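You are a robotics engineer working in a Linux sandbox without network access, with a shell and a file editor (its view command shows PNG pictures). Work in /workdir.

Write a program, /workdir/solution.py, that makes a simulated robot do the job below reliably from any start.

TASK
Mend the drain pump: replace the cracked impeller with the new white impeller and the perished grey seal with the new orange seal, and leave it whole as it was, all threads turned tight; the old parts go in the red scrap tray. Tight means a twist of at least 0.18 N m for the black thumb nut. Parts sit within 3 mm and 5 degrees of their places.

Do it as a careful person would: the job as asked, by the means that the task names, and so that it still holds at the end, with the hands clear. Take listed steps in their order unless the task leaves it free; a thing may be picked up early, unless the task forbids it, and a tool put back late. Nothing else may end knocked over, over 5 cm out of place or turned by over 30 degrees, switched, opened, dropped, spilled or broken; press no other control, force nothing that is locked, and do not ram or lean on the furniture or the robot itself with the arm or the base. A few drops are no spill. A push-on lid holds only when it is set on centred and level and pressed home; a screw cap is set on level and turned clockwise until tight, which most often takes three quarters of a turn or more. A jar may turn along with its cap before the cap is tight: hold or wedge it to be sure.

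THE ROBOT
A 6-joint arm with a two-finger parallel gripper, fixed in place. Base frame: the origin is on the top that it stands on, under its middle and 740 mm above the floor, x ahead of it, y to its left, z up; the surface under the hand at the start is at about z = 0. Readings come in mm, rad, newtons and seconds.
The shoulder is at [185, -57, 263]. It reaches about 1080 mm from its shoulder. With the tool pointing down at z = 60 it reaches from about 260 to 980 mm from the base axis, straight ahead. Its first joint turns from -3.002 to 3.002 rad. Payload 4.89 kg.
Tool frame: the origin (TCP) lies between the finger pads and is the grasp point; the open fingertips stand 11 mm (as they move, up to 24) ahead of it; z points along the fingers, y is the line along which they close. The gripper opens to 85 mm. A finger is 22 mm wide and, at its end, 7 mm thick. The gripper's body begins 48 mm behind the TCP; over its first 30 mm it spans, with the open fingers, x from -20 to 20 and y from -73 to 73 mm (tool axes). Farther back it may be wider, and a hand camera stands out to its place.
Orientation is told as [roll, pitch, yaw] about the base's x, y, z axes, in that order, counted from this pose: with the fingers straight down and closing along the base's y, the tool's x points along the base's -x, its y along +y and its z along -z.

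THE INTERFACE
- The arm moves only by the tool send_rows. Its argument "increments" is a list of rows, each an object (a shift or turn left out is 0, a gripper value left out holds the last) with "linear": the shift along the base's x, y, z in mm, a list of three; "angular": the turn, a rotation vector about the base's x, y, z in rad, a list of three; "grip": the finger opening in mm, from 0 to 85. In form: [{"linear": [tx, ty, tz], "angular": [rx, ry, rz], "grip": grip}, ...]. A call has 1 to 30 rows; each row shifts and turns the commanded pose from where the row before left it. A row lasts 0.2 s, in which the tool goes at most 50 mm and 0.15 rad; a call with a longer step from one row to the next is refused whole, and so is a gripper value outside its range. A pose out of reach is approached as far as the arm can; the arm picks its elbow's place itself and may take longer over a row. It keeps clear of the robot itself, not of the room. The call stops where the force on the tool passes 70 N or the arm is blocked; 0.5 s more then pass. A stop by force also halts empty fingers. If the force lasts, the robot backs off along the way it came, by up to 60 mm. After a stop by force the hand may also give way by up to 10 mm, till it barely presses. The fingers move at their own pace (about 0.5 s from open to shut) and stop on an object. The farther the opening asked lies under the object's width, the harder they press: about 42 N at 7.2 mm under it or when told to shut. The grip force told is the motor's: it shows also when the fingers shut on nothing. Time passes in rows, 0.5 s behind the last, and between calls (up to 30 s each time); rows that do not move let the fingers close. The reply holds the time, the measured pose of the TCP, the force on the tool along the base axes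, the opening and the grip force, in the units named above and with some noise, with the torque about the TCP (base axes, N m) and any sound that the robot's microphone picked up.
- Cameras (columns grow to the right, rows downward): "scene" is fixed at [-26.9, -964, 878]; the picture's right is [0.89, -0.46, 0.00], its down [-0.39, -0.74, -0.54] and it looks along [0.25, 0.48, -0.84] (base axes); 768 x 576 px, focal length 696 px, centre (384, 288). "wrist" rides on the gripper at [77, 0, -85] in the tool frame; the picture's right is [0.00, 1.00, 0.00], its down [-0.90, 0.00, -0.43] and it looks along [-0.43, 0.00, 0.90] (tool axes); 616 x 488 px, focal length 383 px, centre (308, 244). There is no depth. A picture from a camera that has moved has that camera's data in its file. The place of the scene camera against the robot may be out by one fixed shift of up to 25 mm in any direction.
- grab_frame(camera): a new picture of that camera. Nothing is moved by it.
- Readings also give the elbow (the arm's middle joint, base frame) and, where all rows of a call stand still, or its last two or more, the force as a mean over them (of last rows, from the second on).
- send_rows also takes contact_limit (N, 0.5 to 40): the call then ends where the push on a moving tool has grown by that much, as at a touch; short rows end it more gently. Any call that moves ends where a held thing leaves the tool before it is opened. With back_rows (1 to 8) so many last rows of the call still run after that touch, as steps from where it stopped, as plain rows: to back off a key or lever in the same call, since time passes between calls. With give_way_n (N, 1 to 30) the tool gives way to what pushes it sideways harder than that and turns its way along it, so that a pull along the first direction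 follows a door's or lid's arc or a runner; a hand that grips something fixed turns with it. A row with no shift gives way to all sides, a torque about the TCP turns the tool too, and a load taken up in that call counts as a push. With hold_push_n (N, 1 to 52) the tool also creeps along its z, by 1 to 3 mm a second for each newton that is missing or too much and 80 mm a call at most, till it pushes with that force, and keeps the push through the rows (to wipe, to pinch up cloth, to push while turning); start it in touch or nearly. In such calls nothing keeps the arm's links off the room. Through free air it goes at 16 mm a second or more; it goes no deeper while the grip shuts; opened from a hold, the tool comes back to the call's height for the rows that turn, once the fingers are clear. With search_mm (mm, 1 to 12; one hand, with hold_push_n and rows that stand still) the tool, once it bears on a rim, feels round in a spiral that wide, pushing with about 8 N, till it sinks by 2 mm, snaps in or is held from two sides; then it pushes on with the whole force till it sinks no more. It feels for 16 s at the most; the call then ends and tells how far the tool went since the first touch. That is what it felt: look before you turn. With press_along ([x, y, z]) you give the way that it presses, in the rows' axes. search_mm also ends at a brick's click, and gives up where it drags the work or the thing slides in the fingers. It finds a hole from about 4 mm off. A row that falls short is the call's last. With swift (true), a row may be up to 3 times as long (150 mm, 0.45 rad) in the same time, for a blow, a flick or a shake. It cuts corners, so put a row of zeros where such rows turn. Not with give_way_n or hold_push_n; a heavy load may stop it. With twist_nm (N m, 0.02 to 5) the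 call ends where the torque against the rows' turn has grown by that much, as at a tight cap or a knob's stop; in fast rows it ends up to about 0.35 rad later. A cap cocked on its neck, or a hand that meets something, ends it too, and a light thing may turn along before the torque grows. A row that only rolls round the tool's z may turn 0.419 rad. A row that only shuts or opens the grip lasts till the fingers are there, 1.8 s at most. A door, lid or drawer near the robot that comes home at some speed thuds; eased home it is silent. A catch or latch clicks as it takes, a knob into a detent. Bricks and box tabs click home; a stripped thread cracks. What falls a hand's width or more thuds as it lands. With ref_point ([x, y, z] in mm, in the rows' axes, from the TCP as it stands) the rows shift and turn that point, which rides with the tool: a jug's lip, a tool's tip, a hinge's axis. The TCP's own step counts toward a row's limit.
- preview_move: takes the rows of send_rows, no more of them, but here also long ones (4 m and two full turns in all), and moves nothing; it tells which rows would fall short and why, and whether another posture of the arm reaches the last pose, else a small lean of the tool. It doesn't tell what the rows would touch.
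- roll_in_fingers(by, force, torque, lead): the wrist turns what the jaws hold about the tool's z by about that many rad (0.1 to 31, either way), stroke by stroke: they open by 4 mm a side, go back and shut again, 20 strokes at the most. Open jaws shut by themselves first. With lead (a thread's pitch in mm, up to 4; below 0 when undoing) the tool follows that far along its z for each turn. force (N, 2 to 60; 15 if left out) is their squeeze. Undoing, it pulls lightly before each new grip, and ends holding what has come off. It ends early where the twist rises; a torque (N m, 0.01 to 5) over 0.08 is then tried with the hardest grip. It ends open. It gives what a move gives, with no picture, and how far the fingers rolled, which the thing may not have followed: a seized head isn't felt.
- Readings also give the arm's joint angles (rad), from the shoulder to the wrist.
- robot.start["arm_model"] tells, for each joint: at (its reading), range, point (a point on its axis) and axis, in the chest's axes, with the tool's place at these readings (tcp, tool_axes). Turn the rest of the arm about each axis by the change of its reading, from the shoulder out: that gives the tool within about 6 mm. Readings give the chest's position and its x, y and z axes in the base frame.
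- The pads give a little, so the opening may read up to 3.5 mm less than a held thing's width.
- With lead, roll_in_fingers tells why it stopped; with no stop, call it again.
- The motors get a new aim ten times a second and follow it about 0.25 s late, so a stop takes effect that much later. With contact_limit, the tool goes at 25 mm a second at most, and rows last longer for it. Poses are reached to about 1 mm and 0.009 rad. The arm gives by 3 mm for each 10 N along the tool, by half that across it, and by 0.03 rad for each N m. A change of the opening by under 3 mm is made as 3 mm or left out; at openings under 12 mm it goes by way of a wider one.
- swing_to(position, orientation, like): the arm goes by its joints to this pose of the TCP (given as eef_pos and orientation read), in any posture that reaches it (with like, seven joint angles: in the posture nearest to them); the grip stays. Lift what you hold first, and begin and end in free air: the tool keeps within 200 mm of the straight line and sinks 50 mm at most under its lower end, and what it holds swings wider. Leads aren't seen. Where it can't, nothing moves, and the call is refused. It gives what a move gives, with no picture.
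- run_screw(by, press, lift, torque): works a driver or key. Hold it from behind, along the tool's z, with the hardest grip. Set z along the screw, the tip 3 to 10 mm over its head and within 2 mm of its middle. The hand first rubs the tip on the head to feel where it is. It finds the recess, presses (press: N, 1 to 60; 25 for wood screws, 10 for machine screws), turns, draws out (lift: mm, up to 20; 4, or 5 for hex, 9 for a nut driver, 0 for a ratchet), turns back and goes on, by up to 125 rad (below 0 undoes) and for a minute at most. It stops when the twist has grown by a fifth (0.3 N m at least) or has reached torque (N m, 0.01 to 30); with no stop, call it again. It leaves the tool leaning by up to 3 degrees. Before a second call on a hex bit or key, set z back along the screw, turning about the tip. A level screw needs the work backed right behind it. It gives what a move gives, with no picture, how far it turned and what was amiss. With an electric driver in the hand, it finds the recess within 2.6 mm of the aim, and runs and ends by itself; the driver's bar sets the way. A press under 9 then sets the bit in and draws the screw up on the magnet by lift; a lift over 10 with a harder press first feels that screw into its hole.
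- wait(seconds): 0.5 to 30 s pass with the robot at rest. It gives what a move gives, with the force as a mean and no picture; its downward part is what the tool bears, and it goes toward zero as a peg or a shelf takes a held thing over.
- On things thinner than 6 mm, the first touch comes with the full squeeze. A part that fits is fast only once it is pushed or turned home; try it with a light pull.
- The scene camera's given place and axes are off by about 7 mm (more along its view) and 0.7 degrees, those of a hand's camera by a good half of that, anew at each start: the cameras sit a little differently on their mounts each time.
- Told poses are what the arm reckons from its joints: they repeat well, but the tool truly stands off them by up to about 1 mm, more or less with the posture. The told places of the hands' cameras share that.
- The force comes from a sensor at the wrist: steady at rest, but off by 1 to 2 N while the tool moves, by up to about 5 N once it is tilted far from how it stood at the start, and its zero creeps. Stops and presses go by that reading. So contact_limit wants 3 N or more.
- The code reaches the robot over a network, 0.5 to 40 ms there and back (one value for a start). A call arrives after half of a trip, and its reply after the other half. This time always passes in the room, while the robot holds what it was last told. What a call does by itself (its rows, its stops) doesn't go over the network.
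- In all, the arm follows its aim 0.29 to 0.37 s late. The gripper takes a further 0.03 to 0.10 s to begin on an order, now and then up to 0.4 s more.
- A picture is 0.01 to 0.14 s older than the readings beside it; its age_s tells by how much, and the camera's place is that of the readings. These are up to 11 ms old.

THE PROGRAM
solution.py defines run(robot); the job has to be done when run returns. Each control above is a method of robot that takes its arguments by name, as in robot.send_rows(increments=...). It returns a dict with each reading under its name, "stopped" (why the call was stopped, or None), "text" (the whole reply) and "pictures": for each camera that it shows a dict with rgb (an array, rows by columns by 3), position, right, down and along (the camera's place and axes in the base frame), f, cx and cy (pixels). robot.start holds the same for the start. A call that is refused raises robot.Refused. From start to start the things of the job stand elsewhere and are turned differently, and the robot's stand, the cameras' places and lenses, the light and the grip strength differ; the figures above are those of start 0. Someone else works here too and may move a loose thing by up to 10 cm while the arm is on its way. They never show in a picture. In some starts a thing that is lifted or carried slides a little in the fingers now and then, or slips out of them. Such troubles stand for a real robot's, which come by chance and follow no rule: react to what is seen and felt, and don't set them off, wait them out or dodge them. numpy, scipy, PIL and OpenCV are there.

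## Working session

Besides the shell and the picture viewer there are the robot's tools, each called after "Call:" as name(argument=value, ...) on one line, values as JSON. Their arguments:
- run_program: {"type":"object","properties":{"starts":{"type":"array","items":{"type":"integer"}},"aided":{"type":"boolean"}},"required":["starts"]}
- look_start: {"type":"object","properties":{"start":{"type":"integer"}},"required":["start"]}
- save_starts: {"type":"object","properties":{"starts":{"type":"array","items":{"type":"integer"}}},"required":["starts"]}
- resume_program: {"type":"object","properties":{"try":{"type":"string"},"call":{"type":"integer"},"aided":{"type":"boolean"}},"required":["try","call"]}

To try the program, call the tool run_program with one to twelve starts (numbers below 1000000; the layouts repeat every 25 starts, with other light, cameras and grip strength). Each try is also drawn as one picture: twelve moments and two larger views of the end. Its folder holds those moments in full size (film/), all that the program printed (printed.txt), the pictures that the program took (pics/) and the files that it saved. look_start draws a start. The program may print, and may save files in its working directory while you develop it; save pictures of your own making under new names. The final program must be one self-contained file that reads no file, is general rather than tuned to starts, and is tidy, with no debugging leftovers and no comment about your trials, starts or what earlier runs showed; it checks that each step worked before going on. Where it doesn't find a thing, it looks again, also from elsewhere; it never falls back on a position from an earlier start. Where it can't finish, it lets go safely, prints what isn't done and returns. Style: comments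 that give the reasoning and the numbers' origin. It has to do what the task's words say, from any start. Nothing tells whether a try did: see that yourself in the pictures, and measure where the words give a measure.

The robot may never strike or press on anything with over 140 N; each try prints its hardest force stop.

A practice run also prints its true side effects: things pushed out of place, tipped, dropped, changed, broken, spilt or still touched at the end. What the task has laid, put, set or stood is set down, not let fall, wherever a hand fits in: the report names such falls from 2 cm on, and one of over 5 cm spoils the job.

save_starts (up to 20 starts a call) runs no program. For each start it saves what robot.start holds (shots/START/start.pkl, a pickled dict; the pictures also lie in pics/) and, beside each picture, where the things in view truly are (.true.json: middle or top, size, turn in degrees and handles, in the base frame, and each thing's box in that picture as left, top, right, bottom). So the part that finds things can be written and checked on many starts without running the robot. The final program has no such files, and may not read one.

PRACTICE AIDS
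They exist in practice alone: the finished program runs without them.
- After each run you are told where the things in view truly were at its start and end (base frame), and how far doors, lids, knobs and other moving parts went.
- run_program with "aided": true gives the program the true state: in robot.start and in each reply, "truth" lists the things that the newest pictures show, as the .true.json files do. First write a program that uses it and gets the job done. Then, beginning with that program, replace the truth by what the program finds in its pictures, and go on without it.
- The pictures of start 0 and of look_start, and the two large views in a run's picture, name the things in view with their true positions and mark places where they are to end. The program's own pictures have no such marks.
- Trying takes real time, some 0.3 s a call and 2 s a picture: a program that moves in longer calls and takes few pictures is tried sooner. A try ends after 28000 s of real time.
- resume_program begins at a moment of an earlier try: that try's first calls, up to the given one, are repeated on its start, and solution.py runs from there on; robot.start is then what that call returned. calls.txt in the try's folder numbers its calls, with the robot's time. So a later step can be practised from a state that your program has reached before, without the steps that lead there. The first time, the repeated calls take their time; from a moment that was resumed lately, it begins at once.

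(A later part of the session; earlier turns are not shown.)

View /workdir/pics/all_scene.png

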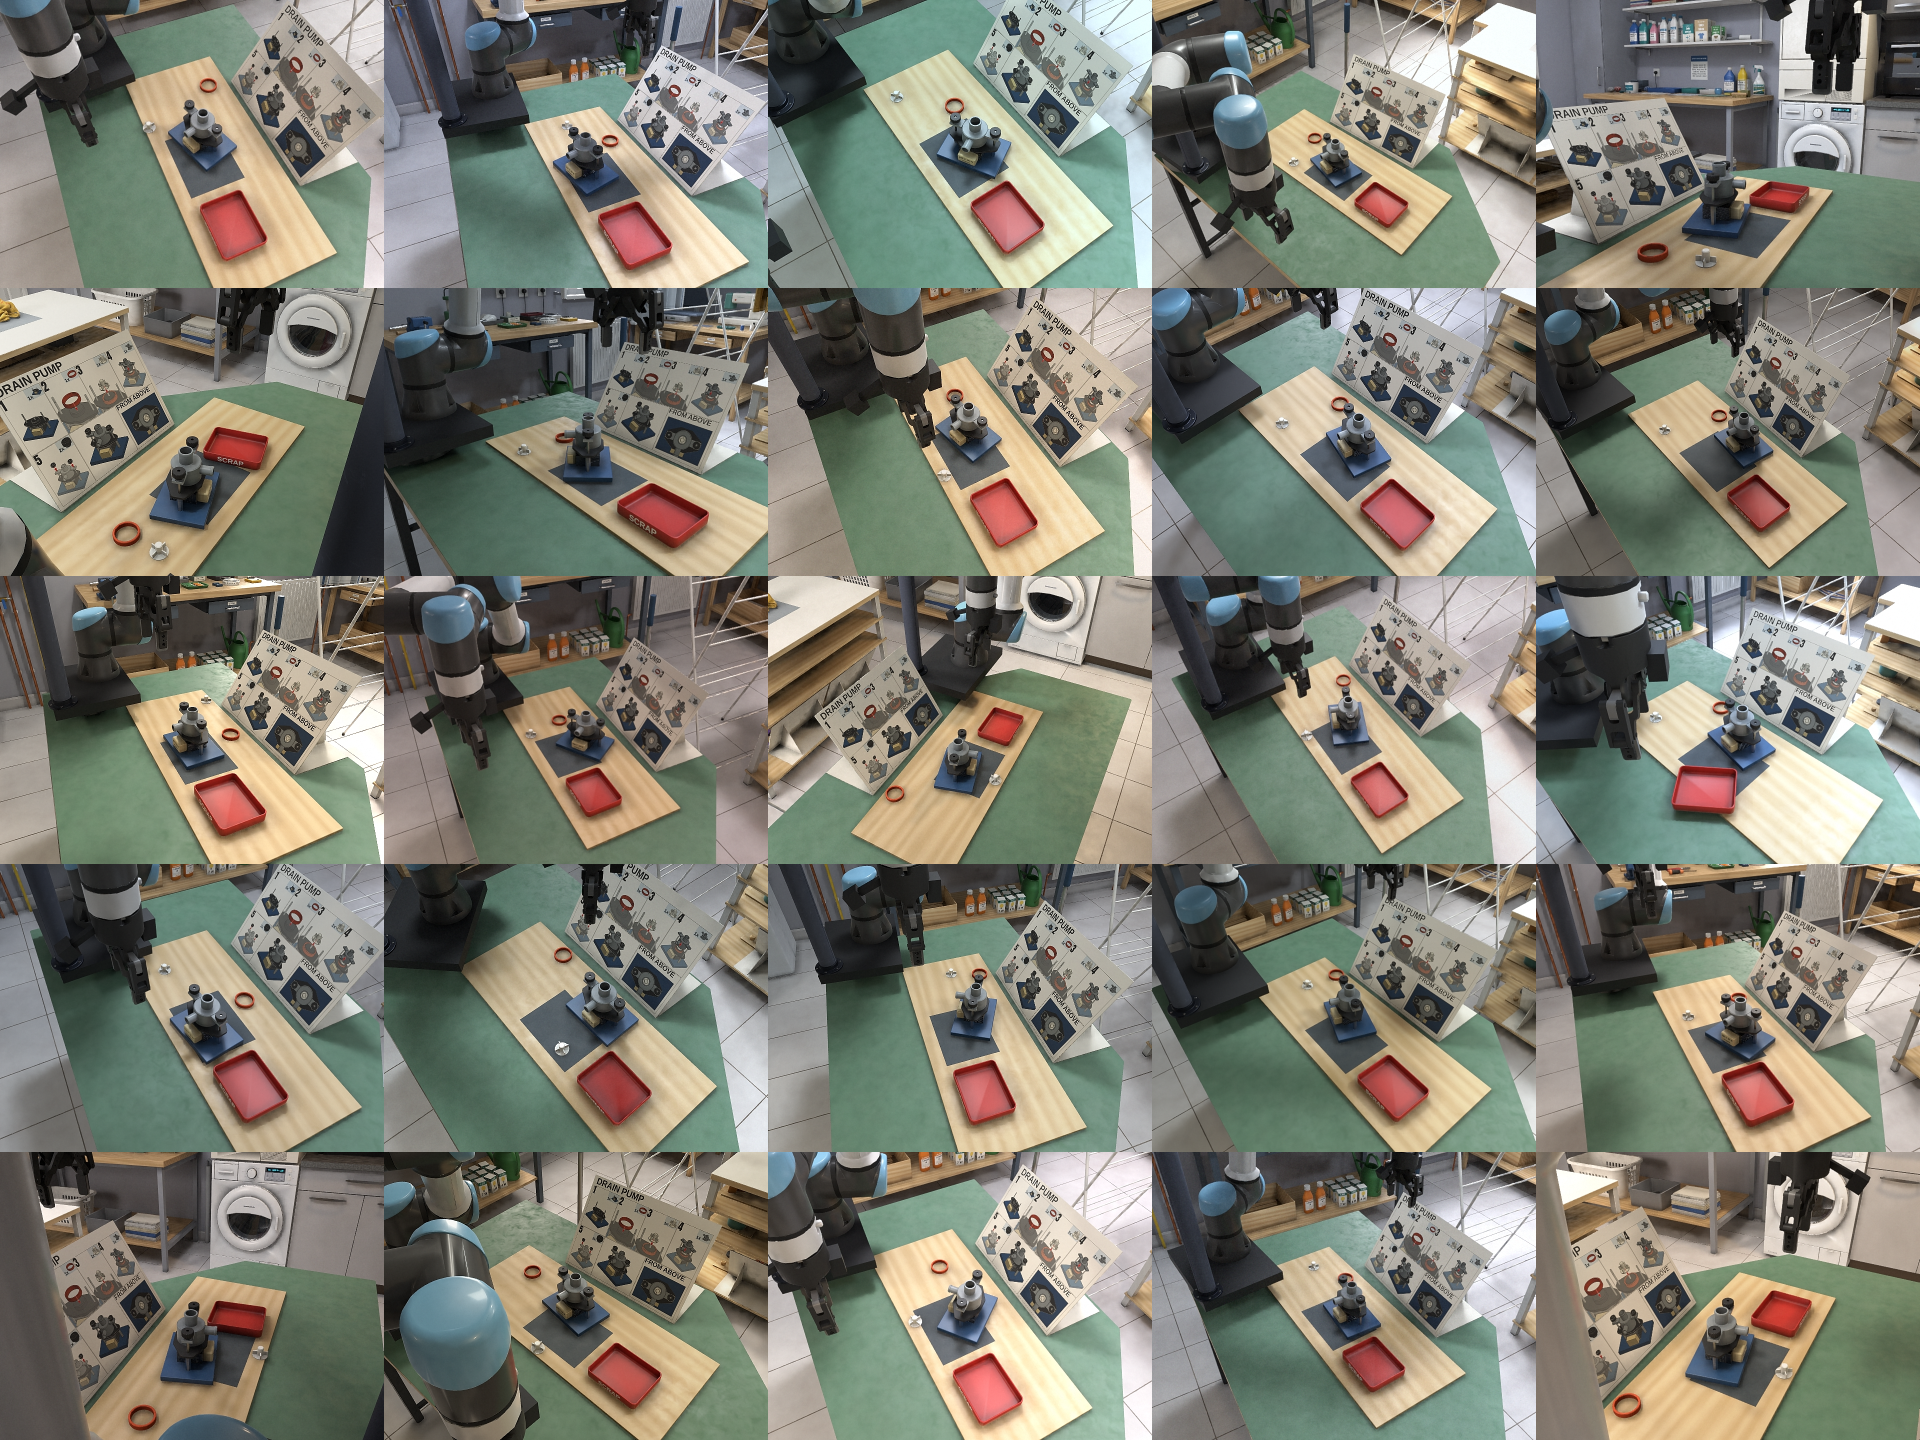

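View /workdir/pics/all_wrist.png

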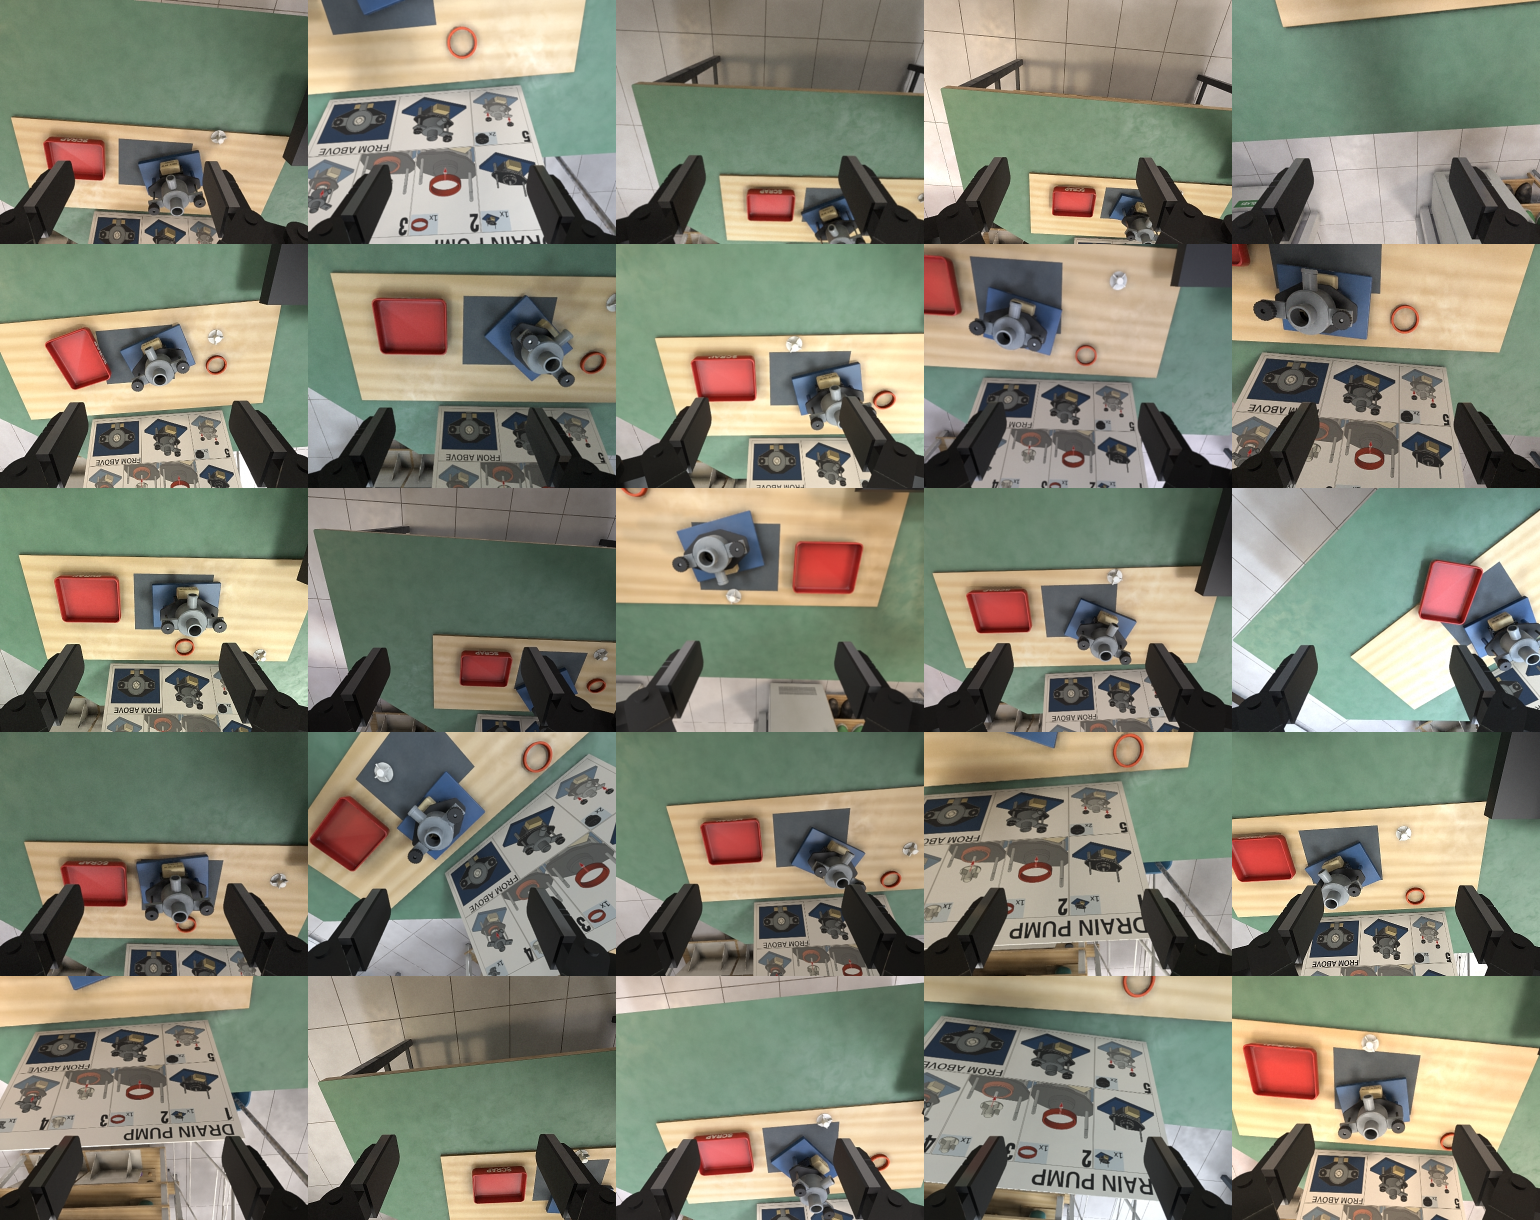

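```bash
mkdir -p /workdir/dev; cd /workdir; cat > dev/base.py <<'EOF'
import math, pickle, json
import numpy as np, cv2
from scipy.spatial.transform import Rotation as Rot

R0 = np.diag([-1.0, 1.0, -1.0])
def rpy2R(o):
    return Rot.from_euler('xyz', o).as_matrix() @ R0
def down(yaw, tilt=0.0):
    # tilt about the tool's own y
    return Rot.from_euler('z', yaw).as_matrix() @ Rot.from_euler('y', tilt).as_matrix() @ R0

class Arm:
    def __init__(s, robot):
        s.r = robot; s.last = robot.start; s.n = 0
        s.p = np.array(s.last['eef_pos'], float); s.R = rpy2R(s.last['orientation'])
    def note(s, rep, tag=''):
        s.last = rep
        print(tag, 't=%.1f' % rep['clock'], rep['eef_pos'], rep['orientation'], 'F', rep['contact_force'], 'T', rep['torque'], 'w', rep['grip_width'], 'gf', rep['grip_force'], 'stop', rep['stopped'], 'j', rep['joint angles'])
        return rep
    def sync(s):
        s.p = np.array(s.last['eef_pos'], float); s.R = rpy2R(s.last['orientation'])
    def move(s, p=None, R=None, grip=None, step=45.0, astep=0.14, tail=0, tag='move', **kw):
        p = s.p if p is None else np.array(p, float)
        R = s.R if R is None else R
        d = p - s.p; w = Rot.from_matrix(R @ s.R.T).as_rotvec()
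        n = max(1, int(math.ceil(max(np.linalg.norm(d) / step, np.linalg.norm(w) / astep))))
        rows = [{'linear': list(map(float, d / n)), 'angular': list(map(float, w / n))} for _ in range(n)]
        if grip is not None: rows[0]['grip'] = float(grip)
        rows += [{} for _ in range(tail)]
        while rows:
            rep = s.note(s.r.send_rows(increments=rows[:30], **kw), tag); rows = rows[30:]
            if rep['stopped']:
                s.sync(); return rep
        s.p, s.R = p, R
        return rep
    def grip(s, w, n=1):
        return s.note(s.r.send_rows(increments=[{'grip': float(w)}] + [{} for _ in range(n-1)]), 'grip')
    def pic(s, name, cam='wrist'):
        rep = s.r.grab_frame(camera=cam)
        P = rep['pictures'][cam]
        pickle.dump({'pic': P, 'rep': {k: v for k, v in rep.items() if k != 'pictures'}, 'last': {k: v for k, v in s.last.items() if k != 'pictures'}}, open(name + '.pkl', 'wb'))
        cv2.imwrite(name + '.png', P['rgb'][:, :, ::-1])
        return P
    def look(s, target, yaw, tilt, dist, name):
        R = down(yaw, tilt)
        cam = np.array(target, float) - R @ np.array([-0.4314, 0, 0.9021]) * dist
        p = cam - R @ np.array([77, 0, -85.0])
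        s.move(p, R, tail=2)
        return s.pic(name)
def truth(rep, name):
    return [t for t in rep['truth'] if t['name'] == name]
EOF
cat > dev/e1.py <<'EOF'
def run(robot):
    a = Arm(robot)
    print(robot.start.keys()); print(robot.start.get('truth'))
    print([m for m in dir(robot) if not m.startswith('_')])
    rep = a.move([150, -480, 360]); print(rep['text']); print(rep.keys(), rep['pictures'].keys())
    rep = robot.grab_frame(camera='wrist'); print(rep['text']); print(rep.keys())
    a.look([480, -380, 150], 0, -0.35, 330, 'leaf1')
    a.look([480, -480, 150], 0, -0.35, 330, 'leaf2')
    a.move([150, -480, 360])
    a.look([246, -473, 120], 0, 0.445, 230, 'top1')
    a.look([246, -473, 100], 0.25, 0, 200, 'obl1')
    a.look([246, -473, 100], 0.25, -0.5, 220, 'obl2')
    a.move([150, -400, 300], down(0))
    a.look([128, -357, 20], 0, 0.445, 160, 'imp1')
    a.look([128, -357, 20], 0, 0, 150, 'imp2')
    a.move([128, -357, 50], down(0), tail=2); a.pic('imp3')
    a.move([150, -400, 300], down(0))
    a.move([350, -300, 300], down(0))
    a.look([366, -293, 15], 0, 0, 160, 'seal1')
    a.move([350, -300, 300], down(0))
EOF
cat dev/base.py dev/e1.py > solution.py
```

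```text
(no output)
```

Call:
run_program(starts=[0], aided=true)

```text
start 0: the program ran to its end; ended at 28 s after 25 calls; force stops 0; side effects: none; picture: runs/004_start0/film.png
truly, at the start (base frame, mm): pump motor middle [246.0, -473.0, 70.0], turned -76.0 degrees; new orange seal middle [366.0, -293.0, 15.0], turned -47.0 degrees; grey pump chamber middle [233.0, -476.0, 110.0], turned -76.0 degrees; new white impeller middle [128.0, -357.0, 21.0], turned -79.0 degrees; black thumb nut middle [233.0, -420.0, 126.0], turned -76.0 degrees; black thumb nut middle [259.0, -525.0, 126.0], turned -76.0 degrees; tray top [192.0, -734.0, 13.0], turned -94.0 degrees
truly, at the end (base frame, mm): pump motor middle [246.0, -473.0, 70.0], turned -76.0 degrees; new orange seal middle [366.0, -293.0, 15.0], turned -47.0 degrees; grey pump chamber middle [233.0, -476.0, 110.0], turned -76.0 degrees; new white impeller middle [128.0, -357.0, 21.0], turned -79.0 degrees; black thumb nut middle [233.0, -420.0, 126.0], turned -76.0 degrees; black thumb nut middle [259.0, -525.0, 126.0], turned -76.0 degrees; tray top [192.0, -734.0, 13.0], turned -94.0 degrees; drain pump leaflet middle [527.0, -518.0, 133.0], turned -94.0 degrees; pump repair board middle [257.0, -528.0, 5.0], turned -94.0 degrees
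(['stopped', 'text', 'taken', 'truth', 'pictures'])
move t=3.8 [345.7, -380.2, 326.8] [0.002, -0.347, -0.004] F [-0.7, -0.5, 0.5] T [0.06, -0.05, -0.02] w 85.1 gf 0.1 stop None j [-1.396, -0.136, 0.0, 2.061, 1.988, 1.229, -1.382]
move t=5.6 [345.7, -479.9, 326.5] [0.002, -0.347, -0.004] F [-0.3, 0.6, 0.2] T [-0.08, 0.01, -0.04] w 85.1 gf 0.2 stop None j [-1.429, 0.087, 0.0, 1.843, 1.979, 1.227, -1.417]
move t=7.3 [150.3, -479.8, 359.5] [0.0, -0.351, -0.004] F [-0.2, -0.2, 0.5] T [0.04, 0.03, -0.02] w 85.1 gf 0.1 stop None j [-1.84, -0.047, 0.0, 1.854, 1.712, 1.232, -1.852]
move t=9.6 [279.1, -472.9, 239.4] [0.0, 0.449, 0.004] F [-0.4, -0.1, -0.2] T [-0.01, -0.06, 0.03] w 85.1 gf 0.1 stop None j [-1.206, 0.284, 0.0, 1.812, 1.927, 1.988, -1.173]
move t=11.5 [237.3, -475.3, 195.2] [-0.002, -0.003, 0.249] F [0.3, -0.1, 0.4] T [0.02, 0.02, 0.04] w 85.1 gf 0.1 stop None j [-1.484, 0.192, 0.0, 2.047, 2.241, 1.567, -1.733]
move t=13.4 [178.1, -490.4, 190.5] [0.002, -0.501, 0.251] F [-0.4, 0.0, 0.6] T [-0.04, 0.02, -0.04] w 85.1 gf 0.1 stop None j [-1.82, 0.241, 0.0, 2.014, 1.995, 1.136, -2.131]
move t=15.0 [150.2, -399.5, 299.5] [-0.005, -0.003, 0.002] F [0.2, -0.1, 0.0] T [0.01, 0.03, 0.01] w 85.1 gf 0.1 stop None j [-1.684, -0.192, 0.0, 2.126, 1.939, 1.567, -1.686]
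move t=17.3 [161.0, -356.7, 69.5] [0.004, 0.442, -0.002] F [-0.1, -0.4, 0.1] T [0.05, -0.06, 0.0] w 85.1 gf 0.0 stop None j [-1.382, 0.351, 0.0, 2.416, 2.674, 2.002, -1.361]
move t=19.2 [140.4, -356.5, 70.1] [0.0, -0.003, -0.004] F [0.3, 0.2, -0.1] T [-0.03, 0.03, -0.01] w 85.1 gf 0.0 stop None j [-1.728, 0.229, 0.0, 2.538, 2.766, 1.567, -1.724]
move t=20.5 [128.2, -356.6, 49.3] [0.0, -0.003, -0.004] F [0.3, -0.2, 0.5] T [0.01, 0.02, 0.02] w 85.1 gf 0.0 stop None j [-1.761, 0.307, 0.0, 2.553, 2.859, 1.567, -1.759]
move t=22.4 [150.6, -399.8, 299.4] [0.0, -0.001, -0.004] F [-0.4, -0.3, 0.2] T [0.06, -0.05, 0.0] w 85.1 gf 0.0 stop None j [-1.682, -0.187, 0.0, 2.121, 1.934, 1.569, -1.679]
move t=24.1 [350.5, -299.8, 299.8] [0.0, 0.002, -0.004] F [-0.2, 0.2, -0.3] T [-0.04, -0.03, 0.0] w 85.1 gf 0.1 stop None j [-1.127, -0.166, 0.0, 2.103, 1.936, 1.573, -1.124]
move t=26.4 [374.4, -292.2, 74.2] [0.002, -0.002, -0.004] F [-0.4, 0.2, 0.5] T [-0.05, -0.09, 0.01] w 85.1 gf 0.1 stop None j [-1.068, 0.318, 0.0, 2.361, 2.677, 1.569, -1.065]
move t=28.3 [350.5, -299.5, 299.5] [0.0, -0.004, -0.004] F [0.1, 0.0, -0.4] T [0.02, 0.01, 0.03] w 85.1 gf 0.2 stop None j [-1.129, -0.168, 0.0, 2.107, 1.939, 1.567, -1.126]
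```

```bash
cd /workdir; ls -R runs/004_start0 | head -80; head -c 5000 runs/004_start0/printed.txt; cat runs/004_start0/calls.txt | head -20
```

```text
runs/004_start0:
calls.txt
film
film.png
imp1.pkl
imp1.png
imp2.pkl
imp2.png
imp3.pkl
imp3.png
leaf1.pkl
leaf1.png
leaf2.pkl
leaf2.png
obl1.pkl
obl1.png
obl2.pkl
obl2.png
pics
printed.txt
seal1.pkl
seal1.png
solution.py
top1.pkl
top1.png

runs/004_start0/film:
00_0s.png
01_6s.png
02_6s.png
03_12s.png
04_12s.png
05_17s.png
06_17s.png
07_22s.png
08_22s.png
09_28s.png
10_28s.png
11_28s.png

runs/004_start0/pics:
000_scene.json
000_scene.png
000_wrist.json
000_wrist.png
002_wrist.json
002_wrist.png
004_wrist.json
004_wrist.png
007_wrist.json
007_wrist.png
010_wrist.json
010_wrist.png
013_wrist.json
013_wrist.png
015_wrist.json
015_wrist.png
019_wrist.json
019_wrist.png
021_wrist.json
021_wrist.png
023_wrist.json
023_wrist.png
028_wrist.json
028_wrist.png
dict_keys(['stopped', 'text', 'clock', 'eef_pos', 'orientation', 'contact_force', 'torque', 'grip_width', 'grip_force', 'joint angles', 'elbow', 'chest position', 'chest axes', 'truth', 'pictures', 'arm_model'])
[{'name': 'pump motor', 'centre': [246.0, -473.0, 70.0], 'size': [170.0, 120.0, 122.0], 'yaw': -76.0, 'tilt': 0, 'foot_top_z': [9.0, 131.0]}, {'name': 'new orange seal', 'centre': [366.0, -293.0, 15.0], 'size': [56.0, 56.0, 12.0], 'yaw': -47.0, 'tilt': 0, 'foot_top_z': [9.0, 21.0]}, {'name': 'grey pump chamber', 'centre': [233.0, -476.0, 110.0], 'size': [132.0, 93.0, 70.0], 'yaw': -76.0, 'tilt': 0, 'foot_top_z': [75.0, 145.0]}, {'name': 'new white impeller', 'centre': [128.0, -357.0, 21.0], 'size': [38.0, 38.0, 24.0], 'yaw': -79.0, 'tilt': 0, 'foot_top_z': [9.0, 34.0]}, {'name': 'black thumb nut', 'centre': [233.0, -420.0, 126.0], 'size': [27.0, 27.0, 18.0], 'yaw':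 -76.0, 'tilt': 0, 'foot_top_z': [117.0, 135.0]}, {'name': 'black thumb nut', 'centre': [259.0, -525.0, 126.0], 'size': [27.0, 27.0, 18.0], 'yaw': -76.0, 'tilt': 0, 'foot_top_z': [117.0, 135.0]}, {'name': 'tray', 'top': [192.0, -734.0, 13.0], 'size': [144.0, 114.0], 'yaw': -94.0}]
['Refused', 'start']
move t=1.7 [150.4, -479.5, 359.4] [0.0, 0.0, -0.002] F [-0.3, -0.2, -0.4] T [0.03, -0.06, 0.01] w 85.1 gf 0.0 stop None j [-1.662, -0.03, 0.0, 1.824, 1.792, 1.571, -1.66]
clock: 1.7
eef_pos: [150.4, -479.5, 359.4]
orientation: [0.0, 0.0, -0.002]
contact_force: [-0.3, -0.2, -0.4]
torque: [0.03, -0.06, 0.01]
grip_width: 85.1
grip_force: 0.0
joint angles: [-1.662, -0.03, 0.0, 1.824, 1.792, 1.571, -1.66]
elbow: [68.1, 12.1, 687.8]
joints allow a turn about the tool's z of: [4.712, -1.396]
chest position: [-0.0, -0.1, 263.0]
chest axes: [[1.0, 0.0001, 0.0], [-0.0001, 1.0, 0.0], [0.0, 0.0, 1.0]]
dict_keys(['stopped', 'text', 'clock', 'eef_pos', 'orientation', 'contact_force', 'torque', 'grip_width', 'grip_force', 'joint angles', 'elbow', "joints allow a turn about the tool's z of", 'chest position', 'chest axes', 'truth', 'pictures']) dict_keys([])
taken
dict_keys(['stopped', 'text', 'taken', 'truth', 'pictures'])
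move t=3.8 [345.7, -380.2, 326.8] [0.002, -0.347, -0.004] F [-0.7, -0.5, 0.5] T [0.06, -0.05, -0.02] w 85.1 gf 0.1 stop None j [-1.396, -0.136, 0.0, 2.061, 1.988, 1.229, -1.382]
move t=5.6 [345.7, -479.9, 326.5] [0.002, -0.347, -0.004] F [-0.3, 0.6, 0.2] T [-0.08, 0.01, -0.04] w 85.1 gf 0.2 stop None j [-1.429, 0.087, 0.0, 1.843, 1.979, 1.227, -1.417]
move t=7.3 [150.3, -479.8, 359.5] [0.0, -0.351, -0.004] F [-0.2, -0.2, 0.5] T [0.04, 0.03, -0.02] w 85.1 gf 0.1 stop None j [-1.84, -0.047, 0.0, 1.854, 1.712, 1.232, -1.852]
move t=9.6 [279.1, -472.9, 239.4] [0.0, 0.449, 0.004] F [-0.4, -0.1, -0.2] T [-0.01, -0.06, 0.03] w 85.1 gf 0.1 stop None j [-1.206, 0.284, 0.0, 1.812, 1.927, 1.988, -1.173]
move t=11.5 [237.3, -475.3, 195.2] [-0.002, -0.003, 0.249] F [0.3, -0.1, 0.4] T [0.02, 0.02, 0.04] w 85.1 gf 0.1 stop None j [-1.484, 0.192, 0.0, 2.047, 2.241, 1.567, -1.733]
move t=13.4 [178.1, -490.4, 190.5] [0.002, -0.501, 0.251] F [-0.4, 0.0, 0.6] T [-0.04, 0.02, -0.04] w 85.1 gf 0.1 stop None j [-1.82, 0.241, 0.0, 2.014, 1.995, 1.136, -2.131]
move t=15.0 [150.2, -399.5, 299.5] [-0.005, -0.003, 0.002] F [0.2, -0.1, 0.0] T [0.01, 0.03, 0.01] w 85.1 gf 0.1 stop None j [-1.684, -0.192, 0.0, 2.126, 1.939, 1.567, -1.686]
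move t=17.3 [161.0, -356.7, 69.5] [0.004, 0.442, -0.002] F [-0.1, -0.4, 0.1] T [0.05, -0.06, 0.0] w 85.1 gf 0.0 stop None j [-1.382, 0.351, 0.0, 2.416, 2.674, 2.002, -1.361]
move t=19.2 [140.4, -356.5, 70.1] [0.0, -0.003, -0.004] F [0.3, 0.2, -0.1] T [-0.03, 0.03, -0.01] w 85.1 gf 0.0 stop None j [-1.728, 0.229, 0.0, 2.538, 2.766, 1.567, -1.724]
move t=20.5 [128.2, -356.6, 49.3] [0.0, -0.003, -0.004] F [0.3, -0.2, 0.5] T [0.01, 0.02, 0.02] w 85.1 gf 0.0 stop None j [-1.761, 0.307, 0.0, 2.553, 2.859, 1.567, -1.759]
move t=22.4 [150.6, -399.8, 299.4] [0.0, -0.001, -0.004] F [-0.4, -0.3, 0.2] T [0.06, -0.05, 0.0] w 85.1 gf 0.0 stop None j [-1.682, -0.187, 0.0, 2.121, 1.934, 1.569, -1.679]
move t=24.1 [350.5, -299.8, 299.8] [0.0, 0.002, -0.004] F [-0.2, 0.2, -0.3] T [-0.04, -0.03, 0.0] w 85.1 gf 0.1 stop None j [-1.127, -0.166, 0.0, 2.103, 1.936, 1.573, -1.124]
move t=26.4 [374.4, -292.2, 74.2] [0.002, -0.002, -0.004] F [-0.4, 0.2, 0.5] T [-0.05, -0.09, 0.01] w 85.1 gf 0.1 stop None j [-1.068, 0.318, 0.0, 2.361, 2.677, 1.569, -1.065]
move t=28.3 [350.5, -299.5, 299.5] [0.0, -0.004, -0.004] F [0.1, 0.0, -0.4] T [0.02, 0.01, 0.03] w 85.1 gf 0.2 stop None j [-1.129, -0.168, 0.0, 2.107, 1.939, 1.567, -1.126]
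1 1.7 s send_rows
2 1.7 s grab_frame
3 3.8 s send_rows
4 3.9 s grab_frame
5 5.6 s send_rows
6 5.6 s grab_frame
7 7.3 s send_rows
8 9.6 s send_rows
9 9.6 s grab_frame
10 11.5 s send_rows
11 11.5 s grab_frame
12 13.4 s send_rows
13 13.4 s grab_frame
14 15.0 s send_rows
15 17.3 s send_rows
16 17.3 s grab_frame
17 19.2 s send_rows
18 19.2 s grab_frame
19 20.5 s send_rows
20 20.5 s grab_frame
```

```bash
cd /workdir; cat > dev/mont.py <<'EOF'
import sys, cv2, numpy as np
# usage: mont.py out cols scale file[:x0,y0,x1,y1][:r] ...
out, cols, sc = sys.argv[1], int(sys.argv[2]), float(sys.argv[3])
ims = []
for a in sys.argv[4:]:
    parts = a.split(':')
    im = cv2.imread(parts[0])
    for q in parts[1:]:
        if q == 'r': im = im[::-1, ::-1]
        elif q == 'g': im = (255 * (im / 255.) ** 0.55).astype(np.uint8)
        else:
            x0, y0, x1, y1 = map(int, q.split(',')); im = im[y0:y1, x0:x1]
    ims.append(cv2.resize(np.ascontiguousarray(im), None, fx=sc, fy=sc, interpolation=cv2.INTER_CUBIC if sc > 1 else cv2.INTER_AREA))
h = max(i.shape[0] for i in ims); w = max(i.shape[1] for i in ims)
rows = (len(ims) + cols - 1) // cols
M = np.zeros((rows * h, cols * w, 3), np.uint8)
for k, i in enumerate(ims):
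    M[k // cols * h:k // cols * h + i.shape[0], k % cols * w:k % cols * w + i.shape[1]] = i
cv2.imwrite(out, M)
EOF
R=runs/004_start0; python3 dev/mont.py pics/m1.png 2 1.5 $R/leaf1.png:r $R/leaf2.png:r;  python3 dev/mont.py pics/m2.png 3 1.0 $R/top1.png $R/obl1.png $R/obl2.png $R/imp1.png $R/imp2.png $R/seal1.png
```

```text
(no output)
```

View /workdir/pics/m1.png

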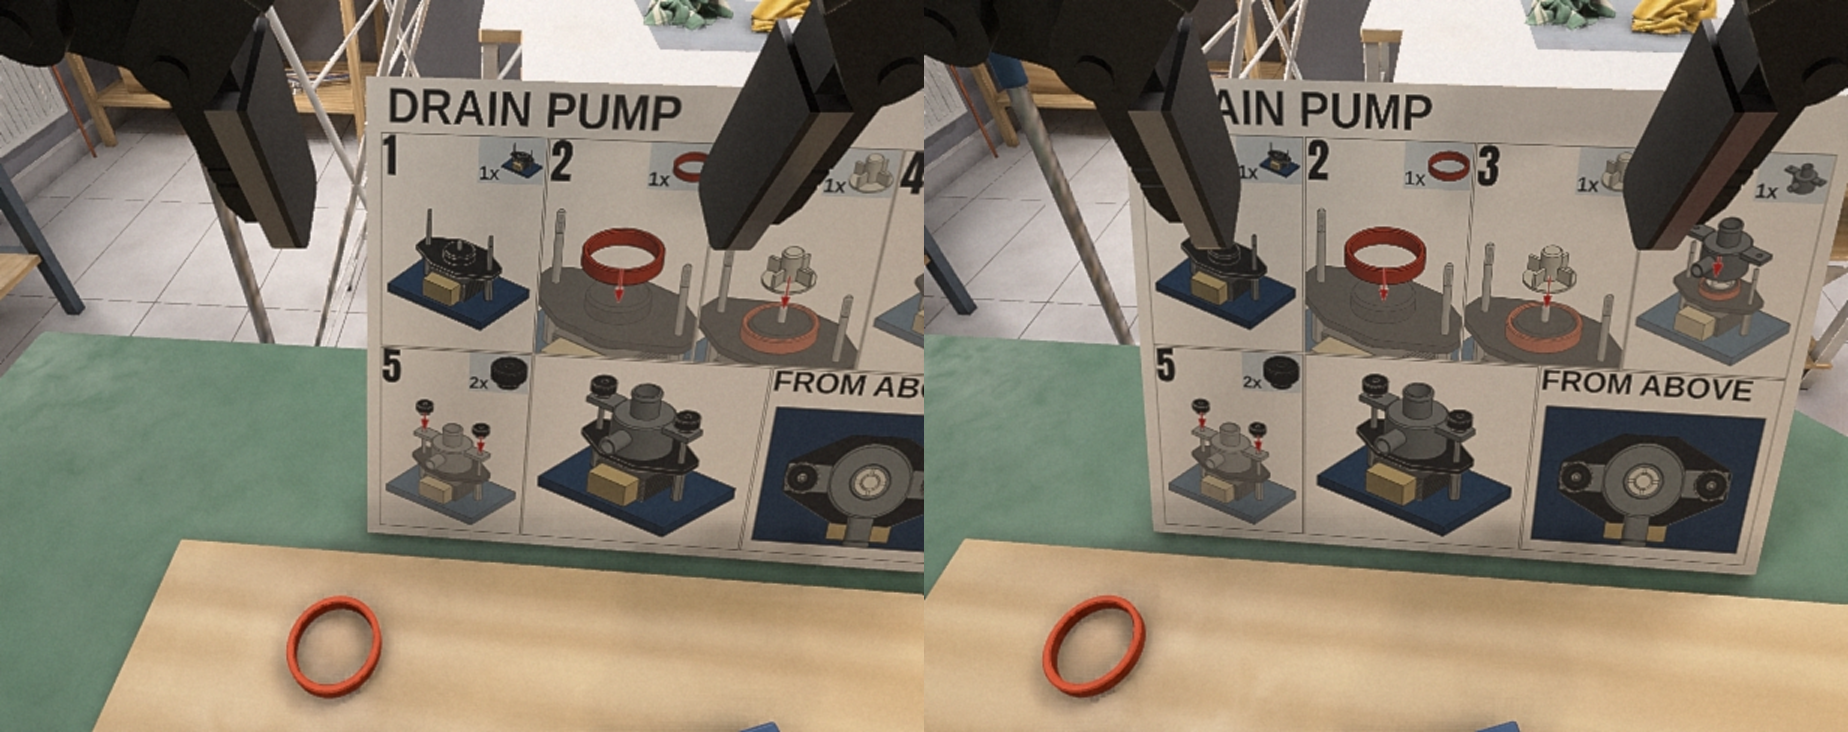

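View /workdir/pics/m2.png

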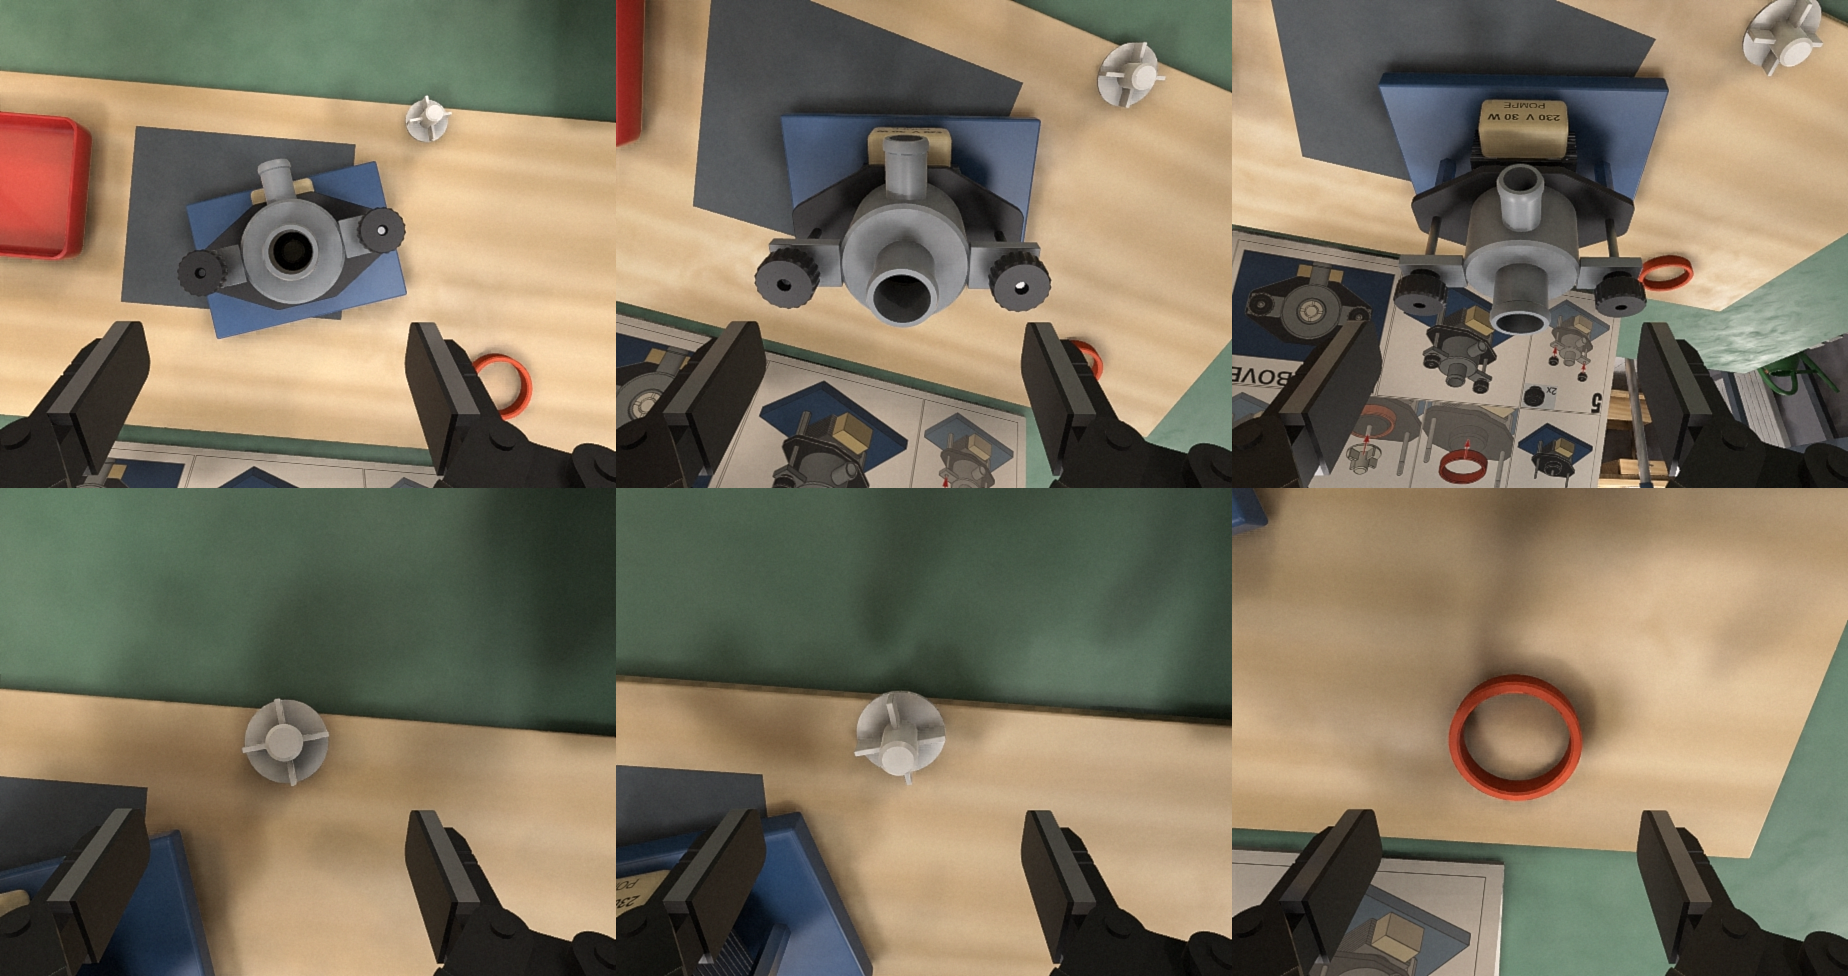

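```bash
cd /workdir; cat > dev/e2.py <<'EOF'
def nuts(robot):
    rep = robot.grab_frame(camera='wrist')
    print([(t['name'], t.get('centre'), t.get('yaw'), t.get('tilt')) for t in rep['truth'] if 'nut' in t['name'] or 'motor' in t['name']])
def run(robot):
    a = Arm(robot)
    a.move([233, -420, 250], down(0.25), grip=45)
    a.move([233, -420, 170], tail=2); a.pic('n0')
    a.move([233, -420, 147], tail=2, contact_limit=5); a.pic('n1')
    for k in range(6):
        rep = a.note(robot.roll_in_fingers(by=-6.28, force=20, lead=-1.0), 'roll')
        print(rep['text']); print(rep.keys())
        nuts(robot)
        if 'off' in rep['text']: break
    a.sync(); a.pic('n2')
EOF
cat dev/base.py dev/e2.py > solution.py
```

```text
(no output)
```

Call:
run_program(starts=[0], aided=true)

```text
start 0: the program ran to its end; ended at 214 s after 18 calls; force stops 0; side effects: wp nut1 is still touched; picture: runs/005_start0/film.png
truly, at the start (base frame, mm): pump motor middle [246.0, -473.0, 70.0], turned -76.0 degrees; new orange seal middle [366.0, -293.0, 15.0], turned -47.0 degrees; grey pump chamber middle [233.0, -476.0, 110.0], turned -76.0 degrees; new white impeller middle [128.0, -357.0, 21.0], turned -79.0 degrees; black thumb nut middle [233.0, -420.0, 126.0], turned -76.0 degrees; black thumb nut middle [259.0, -525.0, 126.0], turned -76.0 degrees; tray top [192.0, -734.0, 13.0], turned -94.0 degrees
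truly, at the end (base frame, mm): pump motor middle [246.0, -472.0, 70.0], turned -76.0 degrees; new orange seal middle [366.0, -293.0, 15.0], turned -47.0 degrees; grey pump chamber middle [233.0, -476.0, 110.0], turned -76.0 degrees; new white impeller middle [128.0, -357.0, 21.0], turned -79.0 degrees; black thumb nut middle [233.0, -419.0, 137.0], turned -70.0 degrees; black thumb nut middle [259.0, -525.0, 126.0], turned -76.0 degrees; tray top [192.0, -734.0, 13.0], turned -94.0 degrees; pump repair board middle [257.0, -528.0, 5.0], turned -94.0 degrees; drain pump leaflet middle [527.0, -518.0, 133.0], turned -94.0 degrees; red scrap tray middle [192.0, -734.0, 23.0], turned -94.0 degrees
led: -6.283
strokes: 3
dict_keys(['stopped', 'text', 'clock', 'eef_pos', 'orientation', 'contact_force', 'mean force', 'torque', 'grip_width', 'grip_force', 'joint angles', 'elbow', 'chest position', 'chest axes', 'fingers rolled', 'strokes', 'truth', 'pictures'])
[('pump motor', [246.0, -472.0, 70.0], -76.0, 0), ('black thumb nut', [233.0, -420.0, 130.0], -72.0, 0), ('black thumb nut', [259.0, -525.0, 126.0], -76.0, 0)]
roll t=182.2 [233.0, -419.7, 150.7] [0.017, -0.002, 0.209] F [-0.3, -0.1, -0.1] T [0.0, -0.07, 0.03] w 40.3 gf 0.0 stop None j [-1.48, 0.169, 0.0, 2.225, 2.377, 1.571, -1.689]
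clock: 182.2
eef_pos: [233.0, -419.7, 150.7]
orientation: [0.017, -0.002, 0.209]
contact_force: [-0.3, -0.1, -0.1]
mean force: [-0.34, -0.1, -0.04]
torque: [0.0, -0.07, 0.03]
grip_width: 40.3
grip_force: 0.0
joint angles: [-1.48, 0.169, 0.0, 2.225, 2.377, 1.571, -1.689]
elbow: [73.9, -71.1, 682.1]
chest position: [-0.0, -0.1, 263.0]
chest axes: [[1.0, 0.0, 0.0], [0.0, 1.0, 0.0], [0.0, 0.0, 1.0]]
fingers rolled: -6.283
strokes: 3
dict_keys(['stopped', 'text', 'clock', 'eef_pos', 'orientation', 'contact_force', 'mean force', 'torque', 'grip_width', 'grip_force', 'joint angles', 'elbow', 'chest position', 'chest axes', 'fingers rolled', 'strokes', 'truth', 'pictures'])
[('pump motor', [246.0, -472.0, 70.0], -76.0, 0), ('black thumb nut', [233.0, -420.0, 131.0], -71.0, 0), ('black thumb nut', [259.0, -525.0, 126.0], -76.0, 0)]
roll t=213.5 [232.9, -419.3, 156.3] [0.019, 0.004, 0.203] F [-0.1, -0.4, -0.4] T [0.06, -0.01, -0.03] w 26.6 gf 41.4 stop it has come off its thread and is still held j [-1.477, 0.157, 0.0, 2.218, 2.356, 1.576, -1.679]
clock: 213.5
eef_pos: [232.9, -419.3, 156.3]
orientation: [0.019, 0.004, 0.203]
contact_force: [-0.1, -0.4, -0.4]
torque: [0.06, -0.01, -0.03]
grip_width: 26.6
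grip_force: 41.4
joint angles: [-1.477, 0.157, 0.0, 2.218, 2.356, 1.576, -1.679]
elbow: [73.1, -66.0, 683.0]
chest position: [-0.0, -0.1, 263.0]
chest axes: [[1.0, 0.0, 0.0], [0.0, 1.0, 0.0], [0.0, 0.0, 1.0]]
fingers rolled: -6.283
strokes: 3
stopped: it has come off its thread and is still held
dict_keys(['stopped', 'text', 'clock', 'eef_pos', 'orientation', 'contact_force', 'torque', 'grip_width', 'grip_force', 'joint angles', 'elbow', 'chest position', 'chest axes', 'fingers rolled', 'strokes', 'truth', 'pictures'])
[('pump motor', [246.0, -472.0, 70.0], -76.0, 0), ('black thumb nut', [233.0, -419.0, 137.0], -70.0, 0), ('black thumb nut', [259.0, -525.0, 126.0], -76.0, 0)]
```

```bash
cd /workdir; R=runs/005_start0; grep -E "^(roll|move|\[)" $R/printed.txt; cat $R/calls.txt; python3 dev/mont.py pics/m2.png 3 1.0 $R/n0.png $R/n1.png $R/n2.png
```

```text
move t=2.4 [233.6, -420.2, 249.6] [0.002, 0.0, 0.251] F [-0.3, 0.0, -0.2] T [-0.02, -0.07, 0.01] w 45.1 gf 0.1 stop None j [-1.478, -0.01, 0.0, 2.105, 2.093, 1.571, -1.73]
move t=3.8 [233.1, -420.0, 169.2] [0.002, -0.004, 0.25] F [-0.1, -0.2, 0.4] T [0.02, -0.02, -0.01] w 45.1 gf 0.0 stop None j [-1.48, 0.126, 0.0, 2.217, 2.339, 1.567, -1.731]
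move t=5.9 [233.2, -420.0, 146.7] [0.002, -0.004, 0.25] F [0.2, -0.3, 0.4] T [0.03, 0.03, 0.0] w 45.1 gf 0.1 stop None j [-1.48, 0.175, 0.0, 2.239, 2.412, 1.567, -1.731]
roll t=48.1 [232.3, -419.7, 147.1] [-0.002, -0.007, 0.243] F [0.0, -0.3, 0.2] T [0.02, 0.01, 0.02] w 40.7 gf 0.1 stop None j [-1.485, 0.171, 0.0, 2.243, 2.414, 1.564, -1.726]
[('pump motor', [246.0, -473.0, 70.0], -76.0, 0), ('black thumb nut', [233.0, -420.0, 127.0], -76.0, 0), ('black thumb nut', [259.0, -525.0, 126.0], -76.0, 0)]
roll t=82.2 [233.0, -419.8, 147.8] [0.012, -0.014, 0.237] F [-0.2, -0.1, -0.3] T [0.0, -0.04, 0.01] w 40.7 gf 0.0 stop None j [-1.485, 0.173, 0.0, 2.232, 2.393, 1.559, -1.724]
[('pump motor', [246.0, -472.0, 70.0], -76.0, 0), ('black thumb nut', [233.0, -420.0, 128.0], -75.0, 0), ('black thumb nut', [259.0, -525.0, 126.0], -76.0, 0)]
roll t=115.4 [232.6, -419.9, 148.9] [0.021, -0.009, 0.227] F [-0.6, 0.1, -0.4] T [0.0, -0.08, 0.01] w 40.7 gf 0.0 stop None j [-1.484, 0.173, 0.0, 2.225, 2.377, 1.566, -1.71]
[('pump motor', [246.0, -472.0, 70.0], -76.0, 0), ('black thumb nut', [233.0, -420.0, 129.0], -74.0, 0), ('black thumb nut', [259.0, -525.0, 126.0], -76.0, 0)]
roll t=149.1 [233.2, -419.6, 149.8] [0.019, -0.007, 0.222] F [0.3, 0.2, -0.6] T [-0.07, 0.02, 0.03] w 40.7 gf 0.0 stop None j [-1.482, 0.171, 0.0, 2.225, 2.375, 1.567, -1.703]
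[('pump motor', [246.0, -472.0, 70.0], -76.0, 0), ('black thumb nut', [233.0, -420.0, 130.0], -72.0, 0), ('black thumb nut', [259.0, -525.0, 126.0], -76.0, 0)]
roll t=182.2 [233.0, -419.7, 150.7] [0.017, -0.002, 0.209] F [-0.3, -0.1, -0.1] T [0.0, -0.07, 0.03] w 40.3 gf 0.0 stop None j [-1.48, 0.169, 0.0, 2.225, 2.377, 1.571, -1.689]
[('pump motor', [246.0, -472.0, 70.0], -76.0, 0), ('black thumb nut', [233.0, -420.0, 131.0], -71.0, 0), ('black thumb nut', [259.0, -525.0, 126.0], -76.0, 0)]
roll t=213.5 [232.9, -419.3, 156.3] [0.019, 0.004, 0.203] F [-0.1, -0.4, -0.4] T [0.06, -0.01, -0.03] w 26.6 gf 41.4 stop it has come off its thread and is still held j [-1.477, 0.157, 0.0, 2.218, 2.356, 1.576, -1.679]
[('pump motor', [246.0, -472.0, 70.0], -76.0, 0), ('black thumb nut', [233.0, -419.0, 137.0], -70.0, 0), ('black thumb nut', [259.0, -525.0, 126.0], -76.0, 0)]
1 2.4 s send_rows
2 3.8 s send_rows
3 3.8 s grab_frame
4 5.9 s send_rows
5 5.9 s grab_frame
6 48.1 s roll_in_fingers
7 48.1 s grab_frame
8 82.2 s roll_in_fingers
9 82.2 s grab_frame
10 115.4 s roll_in_fingers
11 115.4 s grab_frame
12 149.1 s roll_in_fingers
13 149.1 s grab_frame
14 182.2 s roll_in_fingers
15 182.2 s grab_frame
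16 213.5 s roll_in_fingers
17 213.5 s grab_frame
18 213.6 s grab_frame
```

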